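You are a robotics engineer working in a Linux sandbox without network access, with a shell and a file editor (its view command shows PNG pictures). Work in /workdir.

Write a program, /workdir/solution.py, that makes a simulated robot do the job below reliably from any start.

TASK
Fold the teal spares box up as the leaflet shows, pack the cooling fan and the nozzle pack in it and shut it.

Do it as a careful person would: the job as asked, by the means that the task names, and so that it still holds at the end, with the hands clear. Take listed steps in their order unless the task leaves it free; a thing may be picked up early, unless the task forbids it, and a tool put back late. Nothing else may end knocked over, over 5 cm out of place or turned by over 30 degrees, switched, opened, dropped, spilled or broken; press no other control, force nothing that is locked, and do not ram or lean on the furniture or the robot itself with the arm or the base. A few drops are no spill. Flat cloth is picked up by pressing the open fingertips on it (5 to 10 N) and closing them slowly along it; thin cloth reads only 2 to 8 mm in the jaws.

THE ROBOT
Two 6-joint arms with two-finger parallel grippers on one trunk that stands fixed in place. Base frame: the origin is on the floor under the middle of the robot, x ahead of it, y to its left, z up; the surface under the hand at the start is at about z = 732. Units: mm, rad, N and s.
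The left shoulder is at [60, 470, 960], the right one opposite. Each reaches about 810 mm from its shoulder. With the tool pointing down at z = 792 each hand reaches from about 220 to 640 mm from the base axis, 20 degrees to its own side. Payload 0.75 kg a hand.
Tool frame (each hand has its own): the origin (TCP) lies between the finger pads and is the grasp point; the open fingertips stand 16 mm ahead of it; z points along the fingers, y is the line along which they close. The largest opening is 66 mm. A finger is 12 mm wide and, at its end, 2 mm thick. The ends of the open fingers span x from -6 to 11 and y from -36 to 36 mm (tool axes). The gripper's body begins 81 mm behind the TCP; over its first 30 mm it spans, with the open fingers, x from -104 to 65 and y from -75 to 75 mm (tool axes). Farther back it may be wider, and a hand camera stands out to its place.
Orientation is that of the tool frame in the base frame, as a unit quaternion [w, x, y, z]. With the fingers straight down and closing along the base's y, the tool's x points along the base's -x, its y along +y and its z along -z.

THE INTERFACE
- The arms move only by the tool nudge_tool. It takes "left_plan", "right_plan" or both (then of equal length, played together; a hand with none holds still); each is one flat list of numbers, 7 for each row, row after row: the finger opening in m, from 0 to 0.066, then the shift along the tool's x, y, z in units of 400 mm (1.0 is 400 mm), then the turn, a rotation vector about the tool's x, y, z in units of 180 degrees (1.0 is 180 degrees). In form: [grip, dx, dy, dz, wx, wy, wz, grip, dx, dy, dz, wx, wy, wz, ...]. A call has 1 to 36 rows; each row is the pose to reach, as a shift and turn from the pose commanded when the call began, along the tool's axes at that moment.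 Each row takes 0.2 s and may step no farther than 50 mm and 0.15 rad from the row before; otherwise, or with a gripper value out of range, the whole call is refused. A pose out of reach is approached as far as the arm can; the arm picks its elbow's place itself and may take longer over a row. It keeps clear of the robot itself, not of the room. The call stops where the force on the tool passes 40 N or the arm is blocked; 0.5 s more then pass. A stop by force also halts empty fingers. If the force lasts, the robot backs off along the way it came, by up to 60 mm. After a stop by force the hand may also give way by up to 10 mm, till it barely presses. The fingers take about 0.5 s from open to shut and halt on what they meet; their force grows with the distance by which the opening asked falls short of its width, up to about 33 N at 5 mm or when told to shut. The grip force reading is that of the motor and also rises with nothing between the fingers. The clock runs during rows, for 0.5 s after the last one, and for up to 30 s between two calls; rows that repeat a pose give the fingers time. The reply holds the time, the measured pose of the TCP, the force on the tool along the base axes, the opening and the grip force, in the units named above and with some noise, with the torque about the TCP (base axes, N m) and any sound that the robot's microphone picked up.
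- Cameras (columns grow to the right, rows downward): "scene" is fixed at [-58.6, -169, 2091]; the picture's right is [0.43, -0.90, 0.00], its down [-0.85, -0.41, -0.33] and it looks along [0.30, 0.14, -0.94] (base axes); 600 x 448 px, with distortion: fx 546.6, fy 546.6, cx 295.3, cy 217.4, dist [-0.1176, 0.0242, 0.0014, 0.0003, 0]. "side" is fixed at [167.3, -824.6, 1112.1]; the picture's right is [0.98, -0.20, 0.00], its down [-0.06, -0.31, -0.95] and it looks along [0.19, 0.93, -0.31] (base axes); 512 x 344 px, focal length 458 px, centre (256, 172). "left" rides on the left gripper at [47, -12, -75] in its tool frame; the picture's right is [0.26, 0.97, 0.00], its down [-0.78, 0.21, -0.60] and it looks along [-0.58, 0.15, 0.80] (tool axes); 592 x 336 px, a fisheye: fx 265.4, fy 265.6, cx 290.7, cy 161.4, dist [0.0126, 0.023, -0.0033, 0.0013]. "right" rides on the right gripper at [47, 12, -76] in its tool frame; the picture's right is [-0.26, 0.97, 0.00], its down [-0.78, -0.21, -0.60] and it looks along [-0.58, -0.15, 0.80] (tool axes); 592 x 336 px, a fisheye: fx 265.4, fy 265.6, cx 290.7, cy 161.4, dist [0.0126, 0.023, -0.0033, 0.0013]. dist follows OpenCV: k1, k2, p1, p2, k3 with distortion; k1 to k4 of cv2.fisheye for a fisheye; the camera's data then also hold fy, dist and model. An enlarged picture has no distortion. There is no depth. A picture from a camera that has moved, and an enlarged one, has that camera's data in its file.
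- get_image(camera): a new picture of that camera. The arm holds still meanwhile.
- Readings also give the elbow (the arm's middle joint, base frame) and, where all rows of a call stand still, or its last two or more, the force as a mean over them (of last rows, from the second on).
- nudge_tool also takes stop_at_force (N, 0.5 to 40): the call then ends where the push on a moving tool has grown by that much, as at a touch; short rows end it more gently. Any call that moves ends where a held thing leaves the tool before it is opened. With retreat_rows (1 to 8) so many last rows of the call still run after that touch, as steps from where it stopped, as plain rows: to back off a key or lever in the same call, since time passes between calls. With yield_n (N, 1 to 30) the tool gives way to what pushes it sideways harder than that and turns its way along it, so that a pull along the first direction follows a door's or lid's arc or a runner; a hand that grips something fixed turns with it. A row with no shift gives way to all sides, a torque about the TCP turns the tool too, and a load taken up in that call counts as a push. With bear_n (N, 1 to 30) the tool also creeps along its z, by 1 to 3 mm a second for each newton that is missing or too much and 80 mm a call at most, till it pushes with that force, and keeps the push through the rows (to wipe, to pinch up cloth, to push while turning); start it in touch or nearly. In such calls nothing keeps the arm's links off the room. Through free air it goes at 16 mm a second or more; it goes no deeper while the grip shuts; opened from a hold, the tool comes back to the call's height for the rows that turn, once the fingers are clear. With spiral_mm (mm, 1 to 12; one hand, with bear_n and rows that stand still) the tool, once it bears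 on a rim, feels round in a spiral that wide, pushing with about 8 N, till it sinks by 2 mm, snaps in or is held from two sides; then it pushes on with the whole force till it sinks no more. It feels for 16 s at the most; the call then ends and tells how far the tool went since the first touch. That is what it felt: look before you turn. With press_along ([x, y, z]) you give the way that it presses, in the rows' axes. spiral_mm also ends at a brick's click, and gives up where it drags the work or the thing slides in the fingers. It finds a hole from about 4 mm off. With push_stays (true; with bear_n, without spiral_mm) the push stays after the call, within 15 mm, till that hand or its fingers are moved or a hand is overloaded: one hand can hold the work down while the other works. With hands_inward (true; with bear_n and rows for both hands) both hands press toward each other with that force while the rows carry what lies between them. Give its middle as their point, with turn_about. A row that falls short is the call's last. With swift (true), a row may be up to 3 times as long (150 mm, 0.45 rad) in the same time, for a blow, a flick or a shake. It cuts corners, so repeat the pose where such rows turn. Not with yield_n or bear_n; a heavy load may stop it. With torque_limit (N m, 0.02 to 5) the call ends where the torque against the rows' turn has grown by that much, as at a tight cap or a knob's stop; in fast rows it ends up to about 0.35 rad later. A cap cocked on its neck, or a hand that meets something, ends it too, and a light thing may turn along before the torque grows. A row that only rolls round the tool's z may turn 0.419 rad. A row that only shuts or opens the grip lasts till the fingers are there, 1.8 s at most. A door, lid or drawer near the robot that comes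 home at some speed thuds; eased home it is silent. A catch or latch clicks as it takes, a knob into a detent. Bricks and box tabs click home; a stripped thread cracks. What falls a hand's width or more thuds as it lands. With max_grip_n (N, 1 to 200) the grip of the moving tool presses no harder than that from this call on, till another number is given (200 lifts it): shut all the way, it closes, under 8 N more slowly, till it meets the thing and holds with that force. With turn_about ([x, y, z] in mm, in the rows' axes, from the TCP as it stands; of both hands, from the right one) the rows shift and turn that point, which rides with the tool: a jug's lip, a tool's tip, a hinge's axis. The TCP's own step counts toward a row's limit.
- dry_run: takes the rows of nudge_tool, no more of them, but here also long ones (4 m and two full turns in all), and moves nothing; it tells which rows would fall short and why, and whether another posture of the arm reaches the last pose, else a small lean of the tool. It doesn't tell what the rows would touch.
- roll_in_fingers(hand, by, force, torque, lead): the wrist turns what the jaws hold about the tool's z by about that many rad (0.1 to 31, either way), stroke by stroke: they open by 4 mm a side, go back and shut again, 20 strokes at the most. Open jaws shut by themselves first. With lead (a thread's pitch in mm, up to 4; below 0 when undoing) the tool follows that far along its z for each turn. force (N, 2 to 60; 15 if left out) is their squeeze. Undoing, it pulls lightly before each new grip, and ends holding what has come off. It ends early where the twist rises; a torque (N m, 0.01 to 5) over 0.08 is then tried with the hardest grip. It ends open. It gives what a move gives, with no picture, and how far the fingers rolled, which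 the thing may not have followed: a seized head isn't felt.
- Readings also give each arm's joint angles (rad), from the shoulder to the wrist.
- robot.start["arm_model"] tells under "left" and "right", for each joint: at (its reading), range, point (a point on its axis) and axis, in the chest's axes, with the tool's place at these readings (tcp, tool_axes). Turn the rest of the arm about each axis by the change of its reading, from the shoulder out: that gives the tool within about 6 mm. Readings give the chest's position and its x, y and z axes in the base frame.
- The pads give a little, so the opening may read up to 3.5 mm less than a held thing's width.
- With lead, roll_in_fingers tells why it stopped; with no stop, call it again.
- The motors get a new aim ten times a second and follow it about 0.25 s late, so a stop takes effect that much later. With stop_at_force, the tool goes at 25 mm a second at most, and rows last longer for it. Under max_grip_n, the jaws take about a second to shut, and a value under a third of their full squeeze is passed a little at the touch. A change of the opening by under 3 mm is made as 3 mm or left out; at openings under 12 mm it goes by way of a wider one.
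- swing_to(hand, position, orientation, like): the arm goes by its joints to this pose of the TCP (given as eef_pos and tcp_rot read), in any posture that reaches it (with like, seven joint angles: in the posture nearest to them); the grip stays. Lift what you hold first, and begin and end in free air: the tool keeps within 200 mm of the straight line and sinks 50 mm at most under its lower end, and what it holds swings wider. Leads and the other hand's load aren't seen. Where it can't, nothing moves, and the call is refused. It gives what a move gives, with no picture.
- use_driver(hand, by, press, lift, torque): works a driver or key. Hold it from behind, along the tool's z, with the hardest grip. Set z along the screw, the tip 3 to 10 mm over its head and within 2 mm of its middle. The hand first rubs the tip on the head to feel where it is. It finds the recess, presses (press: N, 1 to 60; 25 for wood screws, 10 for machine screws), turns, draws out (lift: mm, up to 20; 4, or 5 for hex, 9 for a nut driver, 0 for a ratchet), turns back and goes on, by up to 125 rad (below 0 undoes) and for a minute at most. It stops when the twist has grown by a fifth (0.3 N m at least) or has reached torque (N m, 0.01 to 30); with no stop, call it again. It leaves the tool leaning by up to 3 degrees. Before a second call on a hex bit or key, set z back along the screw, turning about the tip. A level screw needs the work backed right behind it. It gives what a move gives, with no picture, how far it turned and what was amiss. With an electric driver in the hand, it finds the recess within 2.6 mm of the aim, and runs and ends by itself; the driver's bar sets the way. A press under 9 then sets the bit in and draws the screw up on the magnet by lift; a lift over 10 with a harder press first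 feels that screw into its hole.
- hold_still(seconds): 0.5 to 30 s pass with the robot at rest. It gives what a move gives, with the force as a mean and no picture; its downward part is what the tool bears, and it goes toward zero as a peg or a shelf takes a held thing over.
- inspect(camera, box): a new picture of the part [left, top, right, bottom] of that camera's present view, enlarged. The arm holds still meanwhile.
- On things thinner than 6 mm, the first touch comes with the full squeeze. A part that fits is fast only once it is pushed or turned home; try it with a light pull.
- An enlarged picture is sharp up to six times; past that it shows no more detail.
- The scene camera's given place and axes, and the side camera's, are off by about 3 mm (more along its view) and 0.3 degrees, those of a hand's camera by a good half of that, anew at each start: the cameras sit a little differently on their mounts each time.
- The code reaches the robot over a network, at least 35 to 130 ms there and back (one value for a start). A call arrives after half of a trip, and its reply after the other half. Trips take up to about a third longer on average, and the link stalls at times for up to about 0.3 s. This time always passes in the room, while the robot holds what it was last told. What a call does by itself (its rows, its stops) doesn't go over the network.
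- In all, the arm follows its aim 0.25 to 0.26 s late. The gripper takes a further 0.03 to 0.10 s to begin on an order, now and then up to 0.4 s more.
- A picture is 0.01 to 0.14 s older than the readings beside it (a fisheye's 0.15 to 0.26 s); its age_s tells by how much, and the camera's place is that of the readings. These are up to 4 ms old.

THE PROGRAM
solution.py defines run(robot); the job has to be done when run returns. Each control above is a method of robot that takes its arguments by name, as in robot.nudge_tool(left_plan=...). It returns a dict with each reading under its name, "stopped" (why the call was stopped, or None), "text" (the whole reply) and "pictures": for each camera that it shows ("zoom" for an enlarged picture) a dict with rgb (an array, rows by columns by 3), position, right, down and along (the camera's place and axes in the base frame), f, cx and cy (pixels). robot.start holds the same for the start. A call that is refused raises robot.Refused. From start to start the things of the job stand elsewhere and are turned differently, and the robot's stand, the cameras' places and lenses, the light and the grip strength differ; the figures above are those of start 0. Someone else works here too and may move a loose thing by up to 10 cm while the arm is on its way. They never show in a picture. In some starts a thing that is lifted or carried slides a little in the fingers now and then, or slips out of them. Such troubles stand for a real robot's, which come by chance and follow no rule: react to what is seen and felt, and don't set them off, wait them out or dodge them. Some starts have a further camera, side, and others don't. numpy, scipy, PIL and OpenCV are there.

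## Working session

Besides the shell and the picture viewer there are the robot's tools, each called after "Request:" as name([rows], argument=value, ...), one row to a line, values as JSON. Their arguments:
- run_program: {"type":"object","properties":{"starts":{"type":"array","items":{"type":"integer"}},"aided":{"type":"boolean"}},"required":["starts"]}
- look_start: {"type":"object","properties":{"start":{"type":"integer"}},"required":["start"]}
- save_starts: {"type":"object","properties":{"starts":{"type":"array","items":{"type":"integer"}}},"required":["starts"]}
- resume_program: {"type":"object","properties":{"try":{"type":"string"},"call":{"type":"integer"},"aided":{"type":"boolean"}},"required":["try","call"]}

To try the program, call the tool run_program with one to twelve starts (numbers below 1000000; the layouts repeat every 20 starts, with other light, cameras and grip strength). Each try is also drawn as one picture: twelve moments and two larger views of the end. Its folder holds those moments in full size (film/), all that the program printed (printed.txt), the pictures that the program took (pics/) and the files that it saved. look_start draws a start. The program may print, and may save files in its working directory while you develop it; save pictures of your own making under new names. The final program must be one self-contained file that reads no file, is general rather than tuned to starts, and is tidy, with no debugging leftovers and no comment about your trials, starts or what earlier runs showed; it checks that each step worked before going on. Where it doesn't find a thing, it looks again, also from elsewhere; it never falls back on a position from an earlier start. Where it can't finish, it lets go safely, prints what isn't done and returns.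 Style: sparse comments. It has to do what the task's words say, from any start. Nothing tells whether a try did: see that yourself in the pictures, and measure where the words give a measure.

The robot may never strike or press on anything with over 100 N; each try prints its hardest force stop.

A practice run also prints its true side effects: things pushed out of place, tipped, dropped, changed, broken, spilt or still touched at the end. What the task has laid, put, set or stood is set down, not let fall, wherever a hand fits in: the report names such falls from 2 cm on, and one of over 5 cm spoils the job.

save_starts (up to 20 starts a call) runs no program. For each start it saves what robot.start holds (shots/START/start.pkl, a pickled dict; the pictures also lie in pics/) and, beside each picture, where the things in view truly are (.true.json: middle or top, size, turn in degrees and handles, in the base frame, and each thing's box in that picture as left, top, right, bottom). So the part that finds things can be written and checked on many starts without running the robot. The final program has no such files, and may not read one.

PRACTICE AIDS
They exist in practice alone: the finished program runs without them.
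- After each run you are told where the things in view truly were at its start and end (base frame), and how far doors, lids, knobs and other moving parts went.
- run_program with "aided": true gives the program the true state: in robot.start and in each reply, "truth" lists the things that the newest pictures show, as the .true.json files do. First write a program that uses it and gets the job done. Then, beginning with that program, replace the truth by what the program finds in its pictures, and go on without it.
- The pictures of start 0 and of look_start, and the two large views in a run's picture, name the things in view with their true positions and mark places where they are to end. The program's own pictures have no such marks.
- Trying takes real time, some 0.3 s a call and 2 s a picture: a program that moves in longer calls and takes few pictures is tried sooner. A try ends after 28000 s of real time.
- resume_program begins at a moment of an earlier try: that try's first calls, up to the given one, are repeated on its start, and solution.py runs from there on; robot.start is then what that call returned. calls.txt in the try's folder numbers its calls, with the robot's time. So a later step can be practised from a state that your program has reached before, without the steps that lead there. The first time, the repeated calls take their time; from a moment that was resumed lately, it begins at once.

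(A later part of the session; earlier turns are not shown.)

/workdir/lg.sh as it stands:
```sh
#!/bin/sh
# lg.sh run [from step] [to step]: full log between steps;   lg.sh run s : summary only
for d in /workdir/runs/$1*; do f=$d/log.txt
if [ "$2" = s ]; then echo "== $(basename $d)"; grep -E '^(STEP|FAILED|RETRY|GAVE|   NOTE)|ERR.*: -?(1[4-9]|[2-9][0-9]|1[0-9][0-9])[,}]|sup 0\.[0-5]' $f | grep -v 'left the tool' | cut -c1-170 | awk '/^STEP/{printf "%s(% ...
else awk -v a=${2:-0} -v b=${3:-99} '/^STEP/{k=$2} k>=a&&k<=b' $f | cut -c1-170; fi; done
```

Request:
run_program(starts=[101,131,4,7], aided=true)

```text
start 101: the program ran to its end; ended at 907 s after 419 calls; force stops 0; side effects: none; picture: runs/059_start101/film.png
truly, at the start (base frame, mm): teal spares box middle [420.0, 202.0, 733.0], turned 160.0 degrees; cooling fan middle [477.0, 435.0, 742.0], turned 96.0 degrees; teal spares box inside top [420.0, 200.0, 735.0], turned 160.0 degrees; nozzle pack middle [483.0, -178.0, 741.0], turned -175.0 degrees; teal spares box right lid wing middle [258.0, 54.0, 733.0], turned to 0.0 degrees (shut 90.0, open 0.0); teal spares box lid middle [355.0, 22.0, 733.0], turned to -0.0 degrees (shut 90.0, open 0.0); teal spares box lid flap middle [325.0, -61.0, 733.0], turned to 0.0 degrees (shut 90.0, open 0.0); teal spares box right back ear middle [281.0, 148.0, 733.0], turned to 0.0 degrees (shut 90.0, open 0.0); teal spares box back wall middle [387.0, 109.0, 733.0], turned to -0.0 degrees (shut 90.0, open 0.0); teal spares box right front ear middle [347.0, 332.0, 733.0], turned to -0.0 degrees (shut 90.0, open 0.0); teal spares box front wall middle [454.0, 294.0, 733.0], turned to -0.0 degrees (shut 90.0, open 0.0); teal spares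 box wall top middle [464.0, 322.0, 733.0], turned to -0.0 degrees (shut 90.0, open 0.0); teal spares box right side middle [314.0, 240.0, 733.0], turned to -0.0 degrees (shut 90.0, open 0.0); teal spares box left lid wing middle [450.0, -16.0, 733.0], turned to 0.0 degrees (shut 90.0, open 0.0); teal spares box inner wall middle [474.0, 350.0, 733.0], turned to -0.0 degrees (shut 90.0, open 0.0); teal spares box left back ear middle [493.0, 71.0, 733.0], turned to 0.0 degrees (shut 90.0, open 0.0)
truly, at the end (base frame, mm): teal spares box middle [398.0, 5.0, 733.0], turned -176.0 degrees; cooling fan middle [418.0, 13.0, 745.0], turned 93.0 degrees; teal spares box inside top [398.0, 3.0, 735.0], turned -176.0 degrees; nozzle pack middle [360.0, -15.0, 744.0], turned 179.0 degrees; teal spares box right front ear middle [336.0, 69.0, 760.0], turned to 89.6 degrees (shut 90.0, open 0.0); teal spares box right back ear middle [346.0, -66.0, 760.0], turned to 91.4 degrees (shut 90.0, open 0.0); teal spares box right lid wing middle [318.0, -5.0, 767.0], turned to 93.7 degrees (shut 90.0, open 0.0); teal spares box right side middle [312.0, -1.0, 760.0], turned to 89.3 degrees (shut 90.0, open 0.0); teal spares box wall top middle [393.0, 73.0, 787.0], turned to 88.7 degrees (shut 90.0, open 0.0); teal spares box front wall middle [393.0, 77.0, 760.0], turned to 89.5 degrees (shut 90.0, open 0.0); teal spares box lid flap middle [394.0, 65.0, 765.0], turned to 87.6 degrees (shut 90.0, open 0.0); teal spares box inner wall middle [394.0, 69.0, 761.0], turned to 90.5 degrees (shut 90.0, open 0.0); teal spares box back wall middle [403.0, -68.0, 760.0], turned to 87.8 degrees (shut 90.0, open 0.0); teal spares box lid middle [399.0, -2.0, 787.0], turned to 92.1 degrees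 (shut 90.0, open 0.0); stepper driver middle [440.0, -355.0, 752.0], turned -90.0 degrees
truly, parts that move: teal spares box right lid wing turns from 90 (shut) to 0 (open) degrees: 0 at the start, -0.3 to 159.5 on the way, 93.7 at the end; teal spares box lid turns from 90 (shut) to 0 (open) degrees: -0 at the start, -0.6 to 92.1 on the way, 92.1 at the end; teal spares box lid flap turns from 90 (shut) to 0 (open) degrees: 0 at the start, -10.4 to 131 on the way, 87.6 at the end; teal spares box right back ear turns from 90 (shut) to 0 (open) degrees: 0 at the start, -8.5 to 161.3 on the way, 91.4 at the end; teal spares box back wall turns from 90 (shut) to 0 (open) degrees: -0 at the start, -1 to 90.6 on the way, 87.8 at the end; teal spares box right front ear turns from 90 (shut) to 0 (open) degrees: -0 at the start, -8.5 to 164 on the way, 89.6 at the end; teal spares box front wall turns from 90 (shut) to 0 (open) degrees: -0 at the start, -0.3 to 91.4 on the way, 89.5 at the end; teal spares box wall top turns from 90 (shut) to 0 (open) degrees: -0 at the start, -0 to 90.6 on the way, 88.7 at the end
Could not raise the front wall: the front wall is at -5 degrees.
done up to 18 real 1089

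start 131: the program ran to its end; ended at 895 s after 400 calls; force stops 0; side effects: none; picture: runs/059_start131/film.png
truly, at the start (base frame, mm): teal spares box middle [478.0, 160.0, 733.0], turned -175.0 degrees; cooling fan middle [463.0, 442.0, 742.0], turned 92.0 degrees; teal spares box inside top [478.0, 158.0, 735.0], turned -175.0 degrees; nozzle pack middle [366.0, -181.0, 741.0], turned 151.0 degrees; teal spares box right lid wing middle [391.0, -42.0, 733.0], turned to 0.0 degrees (shut 90.0, open 0.0); teal spares box right back ear middle [373.0, 54.0, 733.0], turned to 0.0 degrees (shut 90.0, open 0.0); teal spares box lid middle [493.0, -31.0, 733.0], turned to -0.0 degrees (shut 90.0, open 0.0); teal spares box back wall middle [485.0, 62.0, 733.0], turned to -0.0 degrees (shut 90.0, open 0.0); teal spares box right side middle [365.0, 151.0, 733.0], turned to -0.0 degrees (shut 90.0, open 0.0); teal spares box lid flap middle [500.0, -119.0, 733.0], turned to 0.0 degrees (shut 90.0, open 0.0); teal spares box inner wall middle [465.0, 317.0, 733.0], turned to -0.0 degrees (shut 90.0, open 0.0); teal spares box left lid wing middle [595.0, -26.0, 733.0], turned to 0.0 degrees (shut 90.0, open 0.0); teal spares box right front ear middle [357.0, 248.0, 733.0], turned to -0.0 degrees (shut 90.0, open 0.0); teal spares box wall top middle [467.0, 288.0, 733.0], turned to -0.0 degrees (shut 90.0, open 0.0); teal spares box left back ear middle [598.0, 71.0, 733.0], turned to 0.0 degrees (shut 90.0, open 0.0); teal spares box front wall middle [470.0, 258.0, 733.0], turned to -0.0 degrees (shut 90.0, open 0.0)
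truly, at the end (base frame, mm): teal spares box middle [400.0, 16.0, 733.0], turned -175.0 degrees; cooling fan middle [425.0, 26.0, 745.0], turned 91.0 degrees; teal spares box inside top [401.0, 14.0, 735.0], turned -175.0 degrees; nozzle pack middle [366.0, 0.0, 744.0], turned -179.0 degrees; teal spares box right front ear middle [338.0, 79.0, 760.0], turned to 89.6 degrees (shut 90.0, open 0.0); teal spares box right back ear middle [348.0, -56.0, 760.0], turned to 92.1 degrees (shut 90.0, open 0.0); teal spares box right side middle [314.0, 9.0, 760.0], turned to 89.3 degrees (shut 90.0, open 0.0); teal spares box right lid wing middle [318.0, 5.0, 766.0], turned to 88.6 degrees (shut 90.0, open 0.0); teal spares box wall top middle [395.0, 84.0, 787.0], turned to 86.8 degrees (shut 90.0, open 0.0); teal spares box front wall middle [395.0, 87.0, 760.0], turned to 89.5 degrees (shut 90.0, open 0.0); teal spares box inner wall middle [395.0, 80.0, 761.0], turned to 92.4 degrees (shut 90.0, open 0.0); teal spares box lid flap middle [396.0, 76.0, 764.0], turned to 87.6 degrees (shut 90.0, open 0.0); stepper driver middle [390.0, -405.0, 752.0], turned -90.0 degrees; teal spares box back wall middle [406.0, -57.0, 760.0], turned to 87.9 degrees (shut 90.0, open 0.0); teal spares box lid middle [401.0, 9.0, 786.0], turned to 92.2 degrees (shut 90.0, open 0.0); stepper driver middle [390.0, -460.0, 752.0], turned 0.0 degrees
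truly, parts that move: teal spares box right lid wing turns from 90 (shut) to 0 (open) degrees: 0 at the start, 0 to 155.5 on the way, 88.6 at the end; teal spares box right back ear turns from 90 (shut) to 0 (open) degrees: 0 at the start, -13 to 161.5 on the way, 92.1 at the end; teal spares box lid turns from 90 (shut) to 0 (open) degrees: -0 at the start, -1 to 92.2 on the way, 92.2 at the end; teal spares box back wall turns from 90 (shut) to 0 (open) degrees: -0 at the start, -1.2 to 90.7 on the way, 87.9 at the end; teal spares box right side turns from 90 (shut) to 0 (open) degrees: -0 at the start, -0 to 140.9 on the way, 89.3 at the end; teal spares box lid flap turns from 90 (shut) to 0 (open) degrees: 0 at the start, -9.5 to 122.1 on the way, 87.6 at the end; teal spares box inner wall turns from 90 (shut) to 0 (open) degrees: -0 at the start, -0 to 115 on the way, 92.4 at the end; teal spares box left lid wing turns from 90 (shut) to 0 (open) degrees: 0 at the start, -0.3 to 154.6 on the way, 91.6 at the end
done up to 18 real 1061

start 4: the program ran to its end; ended at 885 s after 396 calls; force stops 0; side effects: none; picture: runs/059_start4/film.png
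truly, at the start (base frame, mm): teal spares box middle [427.0, 192.0, 733.0], turned 153.0 degrees; cooling fan middle [377.0, 451.0, 742.0], turned 96.0 degrees; teal spares box inside top [426.0, 191.0, 735.0], turned 153.0 degrees; nozzle pack middle [418.0, -183.0, 741.0], turned 45.0 degrees; teal spares box right front ear middle [371.0, 331.0, 733.0], turned to -0.0 degrees (shut 90.0, open 0.0); teal spares box lid middle [340.0, 22.0, 733.0], turned to -0.0 degrees (shut 90.0, open 0.0); teal spares box lid flap middle [300.0, -56.0, 733.0], turned to 0.0 degrees (shut 90.0, open 0.0); teal spares box right side middle [327.0, 244.0, 733.0], turned to -0.0 degrees (shut 90.0, open 0.0); teal spares box wall top middle [486.0, 307.0, 733.0], turned to -0.0 degrees (shut 90.0, open 0.0); teal spares box inner wall middle [499.0, 333.0, 733.0], turned to -0.0 degrees (shut 90.0, open 0.0); teal spares box right lid wing middle [248.0, 66.0, 733.0], turned to 0.0 degrees (shut 90.0, open 0.0); teal spares box front wall middle [472.0, 280.0, 733.0], turned to -0.0 degrees (shut 90.0, open 0.0); teal spares box back wall middle [382.0, 105.0, 733.0], turned to -0.0 degrees (shut 90.0, open 0.0); teal spares box left lid wing middle [429.0, -27.0, 733.0], turned to 0.0 degrees (shut 90.0, open 0.0); teal spares box right back ear middle [282.0, 157.0, 733.0], turned to 0.0 degrees (shut 90.0, open 0.0); teal spares box left back ear middle [483.0, 54.0, 733.0], turned to 0.0 degrees (shut 90.0, open 0.0)
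truly, at the end (base frame, mm): teal spares box middle [404.0, 11.0, 733.0], turned -175.0 degrees; cooling fan middle [426.0, 23.0, 745.0], turned 95.0 degrees; teal spares box inside top [404.0, 9.0, 735.0], turned -175.0 degrees; nozzle pack middle [365.0, -7.0, 744.0], turned 2.0 degrees; teal spares box right front ear middle [340.0, 74.0, 760.0], turned to 89.6 degrees (shut 90.0, open 0.0); teal spares box right back ear middle [353.0, -63.0, 760.0], turned to 89.5 degrees (shut 90.0, open 0.0); teal spares box right side middle [317.0, 3.0, 760.0], turned to 89.5 degrees (shut 90.0, open 0.0); teal spares box right lid wing middle [324.0, -1.0, 764.0], turned to 93.2 degrees (shut 90.0, open 0.0); teal spares box wall top middle [398.0, 79.0, 787.0], turned to 87.5 degrees (shut 90.0, open 0.0); stepper driver middle [390.0, -355.0, 752.0], turned -90.0 degrees; teal spares box front wall middle [397.0, 82.0, 760.0], turned to 89.5 degrees (shut 90.0, open 0.0); teal spares box inner wall middle [398.0, 75.0, 761.0], turned to 91.7 degrees (shut 90.0, open 0.0); teal spares box lid flap middle [398.0, 71.0, 760.0], turned to 85.5 degrees (shut 90.0, open 0.0); stepper driver middle [390.0, -410.0, 752.0], turned 0.0 degrees; teal spares box back wall middle [410.0, -62.0, 760.0], turned to 87.7 degrees (shut 90.0, open 0.0); teal spares box lid middle [404.0, 4.0, 784.0], turned to 94.3 degrees (shut 90.0, open 0.0)
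truly, parts that move: teal spares box right front ear turns from 90 (shut) to 0 (open) degrees: -0 at the start, -13 to 162.2 on the way, 89.6 at the end; teal spares box lid turns from 90 (shut) to 0 (open) degrees: -0 at the start, -0.9 to 94.3 on the way, 94.3 at the end; teal spares box lid flap turns from 90 (shut) to 0 (open) degrees: 0 at the start, -9.9 to 105.9 on the way, 85.5 at the end; teal spares box right side turns from 90 (shut) to 0 (open) degrees: -0 at the start, -0 to 140.9 on the way, 89.5 at the end; teal spares box wall top turns from 90 (shut) to 0 (open) degrees: -0 at the start, -0 to 89.3 on the way, 87.5 at the end; teal spares box inner wall turns from 90 (shut) to 0 (open) degrees: -0 at the start, -0 to 111.6 on the way, 91.7 at the end; teal spares box right lid wing turns from 90 (shut) to 0 (open) degrees: 0 at the start, -0.3 to 158.7 on the way, 93.2 at the end; teal spares box front wall turns from 90 (shut) to 0 (open) degrees: -0 at the start, -0.1 to 91.3 on the way, 89.5 at the end
done up to 18 real 1051

start 7: the program ran to its end; ended at 903 s after 407 calls; force stops 0; side effects: none; picture: runs/059_start7/film.png
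truly, at the start (base frame, mm): teal spares box middle [398.0, 86.0, 733.0], turned -168.0 degrees; cooling fan middle [388.0, 346.0, 742.0], turned 99.0 degrees; teal spares box inside top [398.0, 84.0, 735.0], turned -168.0 degrees; nozzle pack middle [585.0, -212.0, 741.0], turned -108.0 degrees; teal spares box right back ear middle [307.0, -33.0, 733.0], turned to 0.0 degrees (shut 90.0, open 0.0); teal spares box right lid wing middle [337.0, -125.0, 733.0], turned to 0.0 degrees (shut 90.0, open 0.0); teal spares box back wall middle [418.0, -11.0, 733.0], turned to -0.0 degrees (shut 90.0, open 0.0); teal spares box inner wall middle [366.0, 240.0, 733.0], turned to -0.0 degrees (shut 90.0, open 0.0); teal spares box lid middle [436.0, -102.0, 733.0], turned to -0.0 degrees (shut 90.0, open 0.0); teal spares box left front ear middle [489.0, 204.0, 733.0], turned to -0.0 degrees (shut 90.0, open 0.0); teal spares box wall top middle [372.0, 211.0, 733.0], turned to -0.0 degrees (shut 90.0, open 0.0); teal spares box right side middle [287.0, 63.0, 733.0], turned to -0.0 degrees (shut 90.0, open 0.0); teal spares box front wall middle [378.0, 182.0, 733.0], turned to -0.0 degrees (shut 90.0, open 0.0); teal spares box lid flap middle [454.0, -188.0, 733.0], turned to 0.0 degrees (shut 90.0, open 0.0); teal spares box left back ear middle [528.0, 13.0, 733.0], turned to 0.0 degrees (shut 90.0, open 0.0); teal spares box left lid wing middle [537.0, -84.0, 733.0], turned to 0.0 degrees (shut 90.0, open 0.0)
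truly, at the end (base frame, mm): teal spares box middle [401.0, 2.0, 733.0], turned -177.0 degrees; cooling fan middle [424.0, 9.0, 745.0], turned -172.0 degrees; teal spares box inside top [401.0, 0.0, 735.0], turned -177.0 degrees; nozzle pack middle [360.0, -18.0, 744.0], turned -180.0 degrees; teal spares box right front ear middle [340.0, 67.0, 760.0], turned to 89.6 degrees (shut 90.0, open 0.0); teal spares box right back ear middle [347.0, -69.0, 760.0], turned to 90.6 degrees (shut 90.0, open 0.0); teal spares box right side middle [314.0, -3.0, 760.0], turned to 89.3 degrees (shut 90.0, open 0.0); teal spares box right lid wing middle [320.0, -7.0, 767.0], turned to 93.2 degrees (shut 90.0, open 0.0); teal spares box wall top middle [397.0, 70.0, 787.0], turned to 87.0 degrees (shut 90.0, open 0.0); teal spares box front wall middle [397.0, 73.0, 760.0], turned to 89.5 degrees (shut 90.0, open 0.0); teal spares box lid flap middle [397.0, 62.0, 765.0], turned to 87.5 degrees (shut 90.0, open 0.0); teal spares box inner wall middle [397.0, 66.0, 761.0], turned to 92.3 degrees (shut 90.0, open 0.0); teal spares box back wall middle [405.0, -71.0, 760.0], turned to 87.7 degrees (shut 90.0, open 0.0); teal spares box lid middle [401.0, -5.0, 787.0], turned to 92.2 degrees (shut 90.0, open 0.0)
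truly, parts that move: teal spares box right back ear turns from 90 (shut) to 0 (open) degrees: 0 at the start, -12.1 to 161.3 on the way, 90.6 at the end; teal spares box right lid wing turns from 90 (shut) to 0 (open) degrees: 0 at the start, -0.2 to 157.1 on the way, 93.2 at the end; teal spares box back wall turns from 90 (shut) to 0 (open) degrees: -0 at the start, -1.2 to 90.6 on the way, 87.7 at the end; teal spares box inner wall turns from 90 (shut) to 0 (open) degrees: -0 at the start, -0 to 113.9 on the way, 92.3 at the end; teal spares box lid turns from 90 (shut) to 0 (open) degrees: -0 at the start, -3 to 92.2 on the way, 92.2 at the end; teal spares box left front ear turns from 90 (shut) to 0 (open) degrees: -0 at the start, -11.6 to 160.9 on the way, 89.6 at the end; teal spares box wall top turns from 90 (shut) to 0 (open) degrees: -0 at the start, -0 to 89 on the way, 87 at the end; teal spares box right side turns from 90 (shut) to 0 (open) degrees: -0 at the start, -0 to 140.5 on the way, 89.3 at the end
done up to 18 real 1075
```

```bash
cd /workdir; ./lg.sh 056 s
```

```text
== 056*
grep: /workdir/runs/056*/log.txt: No such file or directory
```

```bash
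cd /workdir; ./lg.sh 059 s; ./lg.sh 059_start101 8 8 | head -50
```

```text
== 059_start101
0(36) 1(39) 2(56) 3(98) 4(118) 5(143) 6(158) 7(173) 8(188) 
LOOK 210 carry_out:1469 [412.4  25.4 166.4] sup 0.90 moved 4.7 cpu 1.5 {'fw': -5} ERR [5.4 1.8 0.3] {'fw': -5, 'wt': 46}
RETRY 8 1
LOOK 212 hold_far_side:1057/confirm:883 [412.1  25.4 166.4] sup 0.78 moved 0.3 cpu 0.4 {} ERR [5.1 1.8 0.3] {'fw': -8, 'wt': 46}
9(232) 
   NOTE 261 lock_front:1153/press_tabs_home:1109 ['heard: click, click']
10(269) 11(286) 12(302) 13(323) 14(345) 15(360) 16(375) 17(390) 18(411) 19(end) 
== 059_start131
0(36) 1(39) 2(56) 3(98) 4(128) 5(153) 6(168) 7(183) 8(198) 9(220) 
   NOTE 243 lock_front:1153/press_tabs_home:1109 ['heard: click, click']
10(251) 11(268) 12(284) 13(305) 14(326) 15(341) 16(356) 17(371) 18(392) 19(end) 
== 059_start4
0(36) 1(39) 2(56) 3(98) 4(118) 5(143) 6(158) 7(173) 8(188) 9(210) 
   NOTE 239 lock_front:1153/press_tabs_home:1109 ['heard: click, click']
10(247) 11(264) 12(280) 13(301) 14(322) 15(337) 16(352) 17(367) 18(388) 19(end) 
== 059_start7
0(36) 1(39) 2(56) 3(108) 4(128) 5(153) 6(168) 7(183) 8(198) 9(220) 
   NOTE 250 lock_front:1153/press_tabs_home:1109 ['heard: click, click']
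10(258) 11(275) 12(291) 13(312) 14(333) 15(348) 16(363) 17(378) 18(399) 19(end) 
STEP 8 raise the front wall call 188 real 512
   189 hold_far_side:1056 [407.4  23.6 166.9]   B* e[1,1,-3] f[4,6,1] w40
LOOK 190 hold_far_side:1057/confirm:883 [412.4  25.3 167.2] sup 0.84 moved 0.1 cpu 0.2 {} ERR [5.  1.7 0.3] {}
   191 hold_far_side:1058 [407.4  23.6 166.9]   B* e[1,1,-1] f[4,5,2] w40
   192 take_card:898 [407.9  24.1 167. ]  fs=92 B* e[0,0,0] f[4,5,2] w2
   193 raise_front:1083 [408.4  24.4 166.9]   F* e[1,0,1] f[5,0,1] w23 B e[-1,0,-1] f[3,3,1] w2
   194 raise_front:1084 [405.4  19.7 166.7] 2 fs=90 F* e[0,0,0] f[4,0,2] w23 B* e[0,0,-2] f[-4,-5,-4] w2
   195 raise_front:1086 [407.5  16.3 167. ] 2  F* e[-2,-7,-2] f[4,-4,2] w23 B e[-2,3,-3] f[-3,-1,-4] w2
   196 raise_front:1087 [406.8  22.7 166. ]  fs=92 F e[-1,-1,-1] f[4,0,2] w23 B* e[1,4,1] f[1,-2,14] w2
   197 raise_front:1088 [406.7  22.7 166.1]   F* e[1,5,1] f[4,0,1] w23 B e[1,4,0] f[0,-2,15] w2
   198 raise_front:1090 [406.7  22.7 166.1]   F* e[3,11,5] f[4,-1,2] w23 B* e[1,4,0] f[1,6,13] w2
   199 raise_front:1090 [406.7  22.7 166.2]   F* e[9,14,1] f[3,-2,2] w23 B* e[1,4,0] f[1,6,12] w2
   200 raise_front:1090 [406.7  22.7 166.2]   F* e[11,10,-8] f[5,-2,2] w23 B* e[1,4,1] f[2,6,12] w2
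   201 raise_front:1090 [406.7  22.9 166.3]   F* e[12,2,-12] f[4,-1,2] w23 B* e[1,4,1] f[2,5,13] w2
   202 raise_front:1090 [406.7  22.9 166.3]   F* e[11,-4,-15] f[1,-2,6] w23 B* e[0,3,1] f[3,6,12] w2
   203 raise_front:1090 [406.7  23.  166.3]   F* e[7,-7,-12] f[8,-5,11] w23 B* e[0,3,1] f[1,5,12] w2
   205 raise_front:1092 [409.   24.5 166.9] 1  F* e[-1,0,-1] f[-6,0,-2] w23 B* e[-1,1,3] f[1,1,-2] w2
   206 clear:761 [409.4  24.7 166.9] 1  F* e[-1,-1,-2] f[-1,0,-4] w23 B e[-2,0,5] f[0,1,-2] w2
   208 clear:761 [407.   23.7 166. ]  fs=82 B* e[0,1,-1] f[1,1,-3] w18
LOOK 210 carry_out:1469 [412.4  25.4 166.4] sup 0.90 moved 4.7 cpu 1.5 {'fw': -5} ERR [5.4 1.8 0.3] {'fw': -5, 'wt': 46}
RETRY 8 1
   211 hold_far_side:1056 [407.   23.7 166. ]   B* e[2,2,-1] f[3,3,1] w39
LOOK 212 hold_far_side:1057/confirm:883 [412.1  25.4 166.4] sup 0.78 moved 0.3 cpu 0.4 {} ERR [5.1 1.8 0.3] {'fw': -8, 'wt': 46}
   213 hold_far_side:1058 [407.   23.7 166. ]   B* e[-1,2,-1] f[4,5,1] w39
   214 take_card:898 [407.3  24.5 165.9]  fs=91 B* e[0,1,-2] f[2,3,2] w2
   215 raise_front:1083 [407.5  24.7 166. ]   F* e[1,-2,0] f[5,1,2] w23 B e[0,1,-1] f[2,3,2] w2
   216 raise_front:1084 [405.2  21.4 166.5] 12 bw=10 lid=2 F* e[0,-1,0] f[4,0,2] w23 B* e[1,0,-1] f[-4,-5,-2] w2
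   217 raise_front:1086 [405.3  21.2 166.6] 12  F* e[2,0,-1] f[4,-1,2] w23 B e[0,-1,0] f[-2,-4,-3] w2
   218 raise_front:1087 [407.2  21.9 165.4]  fw=12 wt=8 iw=7 bw=0 lid=0 F e[1,-1,-1] f[4,-1,1] w23 B* e[-1,4,-1] f[-5,-7,14] w2
   219 raise_front:1088 [406.9  20.9 165.7]  fw=84 wt=5 iw=4 F* e[1,4,0] f[5,-3,1] w24 B e[0,5,0] f[-3,-5,14] w2
   220 raise_front:1090 [406.8  20.8 165.8]  fw=91 F* e[1,7,6] f[5,-5,4] w23 B* e[-1,5,-1] f[3,11,12] w2
   221 raise_front:1090 [406.9  20.8 165.8]  wt=14 iw=10 ffe=112 F* e[2,6,3] f[4,-8,5] w23 B* e[-1,5,-1] f[3,11,13] w2
   222 raise_front:1090 [406.8  20.7 166. ]  wt=34 F* e[2,5,2] f[5,-7,10] w23 B* e[-1,5,-1] f[2,10,13] w2
   223 raise_front:1090 [406.9  20.6 166. ]  wt=46 nfe=99 ffe=114 F* e[2,3,4] f[6,-6,21] w23 B* e[-1,5,-1] f[2,8,13] w2
   224 raise_front:1090 [407.   20.7 166. ]  wt=49 F* e[2,1,7] f[5,-5,26] w23 B* e[-1,5,-1] f[2,7,13] w2
   225 raise_front:1090 [407.   20.7 166. ]  wt=62 iw=8 ns=82 nfe=102 ffe=105 F* e[1,2,8] f[5,-1,23] w23 B* e[-1,4,-1] f[1,6,14] w2
   227 raise_front:1092 [410.4  23.8 166.3] 1 fw=51 wt=39 iw=2 nfe=97 ffe=96 F* e[1,-1,-1] f[-6,2,-2] w23 B* e[-2,0,2] f[-3,-4,-3] w2
   228 clear:761 [410.4  24.4 166.3] 1  F* e[-1,0,-2] f[-1,0,-2] w23 B e[-3,0,3] f[-1,-1,-2] w2
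   230 clear:761 [405.1  23.1 165.4]  fs=82 B* e[-1,1,-2] f[-1,0,-3] w18
LOOK 232 carry_out:1469 [410.4  25.  165.7] sup 0.80 moved 5.2 cpu 1.3 {'fw': 57} ERR [5.2 1.9 0.3] {'fw': 7, 'wt': 8}
```

```bash
cd /workdir; for r in 059_start4 059_start7; do ./lg.sh $r 17 18 | cut -c1-160; done
```

```text
STEP 17 shut the lid call 367 real 966
   368 press:892 [403.7   5.2 184.7]   F* e[1,-3,-4] f[4,-2,1] w49
LOOK 369 press:893/confirm:883 [402.8   5.2 184.4] sup 0.82 moved 0.3 cpu 0.3 {} ERR [-0.9 -0.  -0.3] {'bw': -3}
   370 press:894 [403.7   5.3 184.7]   F* e[0,-2,0] f[-1,4,21] w49
LOOK 371 shut:1272/press:895 [402.8   5.1 184.4] sup 0.84 moved 0.1 cpu 0.3 {} ERR [-0.9 -0.2 -0.3] {}
   372 shut:1295 [403.7   5.7 184.8] 1  F e[1,-3,0] f[-1,3,23] w49 B* e[1,1,-1] f[3,0,1] w56
   373 shut:1297 [403.7   6.6 184.8] 1 bw=63 lid=2 F e[0,-3,0] f[-2,1,23] w49 B* e[1,0,0] f[0,0,-2] w56
   374 shut:1299 [403.7   6.7 184.7] 1 bw=88 lid=4 F e[0,-4,0] f[-1,2,22] w49 B* e[1,2,-1] f[3,3,2] w56
   375 shut:1300 [403.8   7.1 184.9] 1 bw=91 lid=54 F e[0,-4,0] f[0,1,23] w49 B* e[-1,2,-1] f[5,5,4] w59
   376 shut:1305 [404.2   8.  185.2]  lid=52 F* e[0,-2,-1] f[1,0,-2] w49 B e[-1,1,0] f[4,3,2] w59
LOOK 377 carry_out:1464/shut:1307 [403.6   7.4 184.8] sup 0.68 moved 3.1 cpu 0.4 {} ERR [-0.6 -0.6 -0.5] {'flap': 3, 'fw': 5}
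   378 shut:1308 [404.3   8.5 185.2]   F* e[1,-2,-3] f[3,-3,1] w49 B e[-1,1,0] f[3,4,3] w59
   379 shut:1310 [404.6   8.7 185.1]  bw=87 lid=79 flap=106 F* e[0,0,-2] f[1,-4,0] w49 B* e[1,-1,-1] f[2,7,6] w56
   380 shut:1313 [404.5   8.7 185.1]  flap=104 nbe=93 F e[0,0,-3] f[-1,-4,1] w49 B* e[1,1,1] f[6,9,8] w56
   381 shut:1316 [404.3   8.6 185.2]  lid=82 flap=94 nbe=91 fbe=92 F* e[-1,0,1] f[-3,3,-2] w49 B e[1,1,-1] f[3,5,4] w56
   382 shut:1318 [404.3   8.7 185.2]  lid=90 flap=90 F e[-1,0,1] f[-3,3,-4] w49 B* e[2,0,0] f[7,4,3] w56
   384 clear:761 [404.6   8.9 185.2]   F* e[1,-1,1] f[-1,1,-3] w49 B e[0,-1,0] f[4,3,3] w56
   386 clear:761 [404.5   8.6 185.1]  lid=92 flap=88 fbe=90 B* e[1,0,-3] f[1,0,-3] w56
LOOK 388 carry_out:1469 [404.9   8.1 184.8] sup 0.67 moved 1.5 cpu 4.9 {'bw': 89, 'lid': 86} ERR [ 0.4 -0.4 -0.3] {'wt': 3, 'lid': -6, 'nbe': 3, 'fw': 6}
STEP 18 press the lid level call 388 real 1022
   389 press:892 [404.5   8.6 185.1]   F* e[1,-1,-2] f[3,-5,0] w25
LOOK 390 press:893/confirm:883 [402.4   7.9 184.8] sup 0.67 moved 2.4 cpu 0.3 {} ERR [-2.  -0.7 -0.3] {'wt': 3, 'lid': -5, 'nbe': 3, 'fw': 6}
   391 press:894 [404.4   8.7 185.1]   F* e[0,-1,1] f[-6,5,19] w25
LOOK 392 level_lid:1327/press:895 [402.3   7.9 184.8] sup 0.69 moved 0.2 cpu 0.2 {} ERR [-2.1 -0.8 -0.3] {'wt': 3, 'lid': -6, 'fw': 6}
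   394 clear:761 [403.8  10.8 185.2]  lid=94 flap=86 F* e[0,0,0] f[1,-1,-2] w42
LOOK 396 carry_out:1469 [403.7  10.2 184.9] sup 0.68 moved 2.8 cpu 4.7 {'bw': 89, 'lid': 87} ERR [-0.1 -0.5 -0.3] {'lid': -8, 'nbe': 5, 'fbe': 3, 'fw': 6}
STEP 17 shut the lid call 378 real 982
   379 press:892 [400.4  -3.8 182.9]   F* e[2,-2,-2] f[3,-3,1] w49
LOOK 380 press:893/confirm:883 [405.2   1.9 183.3] sup 0.91 moved 0.5 cpu 0.3 {} ERR [4.8 5.7 0.5] {'wt': 3}
   381 press:894 [400.4  -3.4 182.8]   F* e[1,-3,0] f[2,1,23] w49
LOOK 382 shut:1272/press:895 [405.1   2.  183.4] sup 0.91 moved 0.3 cpu 0.3 {} ERR [4.7 5.5 0.5] {'wt': 3}
   383 shut:1295 [400.4  -3.6 182.8]   F e[2,-2,0] f[1,0,21] w49 B* e[2,1,-2] f[2,0,1] w56
   384 shut:1297 [400.3  -3.5 182.8]  bw=64 lid=2 F e[2,-2,1] f[2,-1,22] w49 B* e[1,0,1] f[1,0,-2] w56
   385 shut:1299 [400.4  -3.7 182.8]  bw=89 lid=4 F e[2,-2,1] f[1,0,21] w49 B* e[1,1,1] f[3,4,3] w56
   386 shut:1300 [400.4  -3.2 182.8]  lid=54 F e[1,-3,1] f[0,-2,21] w49 B* e[-1,2,-1] f[5,6,2] w59
   387 shut:1305 [401.2  -1.9 183.2]   F* e[2,-1,-1] f[0,0,-3] w49 B e[-1,1,0] f[3,4,3] w59
LOOK 388 carry_out:1464/shut:1307 [406.1   3.1 183.3] sup 0.86 moved 1.6 cpu 0.3 {} ERR [4.9 5.  0.2] {'wt': 3}
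   389 shut:1308 [401.4  -1.4 183. ]   F* e[1,-2,-2] f[2,-4,1] w49 B e[-1,1,-1] f[2,3,3] w59
   390 shut:1310 [401.8   1.  183.2]  lid=72 flap=125 F* e[2,2,1] f[-1,-2,0] w49 B* e[-1,-1,1] f[3,8,5] w56
   391 shut:1313 [401.8   1.1 183.2]  lid=76 F e[2,1,0] f[0,-4,0] w49 B* e[-1,1,2] f[4,7,7] w56
   392 shut:1316 [400.8   1.1 183.2]  lid=81 flap=95 F* e[0,0,-2] f[-4,2,-3] w49 B e[1,0,-2] f[1,4,4] w56
   393 shut:1318 [400.8   1.2 183.2]  lid=88 flap=91 F e[0,0,-2] f[-4,3,-3] w49 B* e[0,0,0] f[4,6,4] w56
   395 clear:761 [401.    1.3 183.1]   F* e[1,-2,1] f[0,1,-3] w49 B e[-1,0,0] f[3,2,3] w56
   397 clear:761 [401.2   1.5 183.1]  nbe=92 fbe=92 B* e[1,0,-1] f[0,0,-2] w56
LOOK 399 carry_out:1469 [406.1   6.4 183.5] sup 0.78 moved 3.6 cpu 5.0 {'bw': 89, 'lid': 90} ERR [5.  5.  0.4] {'wt': 3, 'nw': 3}
STEP 18 press the lid level call 399 real 1044
   400 press:892 [401.2   1.4 183.1]   F* e[1,-1,-1] f[3,-5,0] w23
LOOK 401 press:893/confirm:883 [406.4   6.4 183.5] sup 0.69 moved 0.3 cpu 0.2 {} ERR [5.2 4.9 0.3] {'wt': 3, 'nw': 3}
   402 press:894 [401.    1.5 183.1]  lid=92 flap=88 F* e[1,-1,1] f[-4,3,19] w23
LOOK 403 level_lid:1327/press:895 [406.4   6.4 183.5] sup 0.68 moved 0.1 cpu 0.3 {} ERR [5.4 4.9 0.3] {'wt': 3, 'nw': 3}
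   405 clear:761 [400.8   1.6 183.1]   F* e[2,0,0] f[0,-1,-3] w23
LOOK 407 carry_out:1469 [405.9   6.6 183.5] sup 0.71 moved 0.5 cpu 5.4 {'bw': 89, 'lid': 90} ERR [5.1 4.9 0.3] {'wt': 3, 'nbe': 3, 'nw': 3}
```

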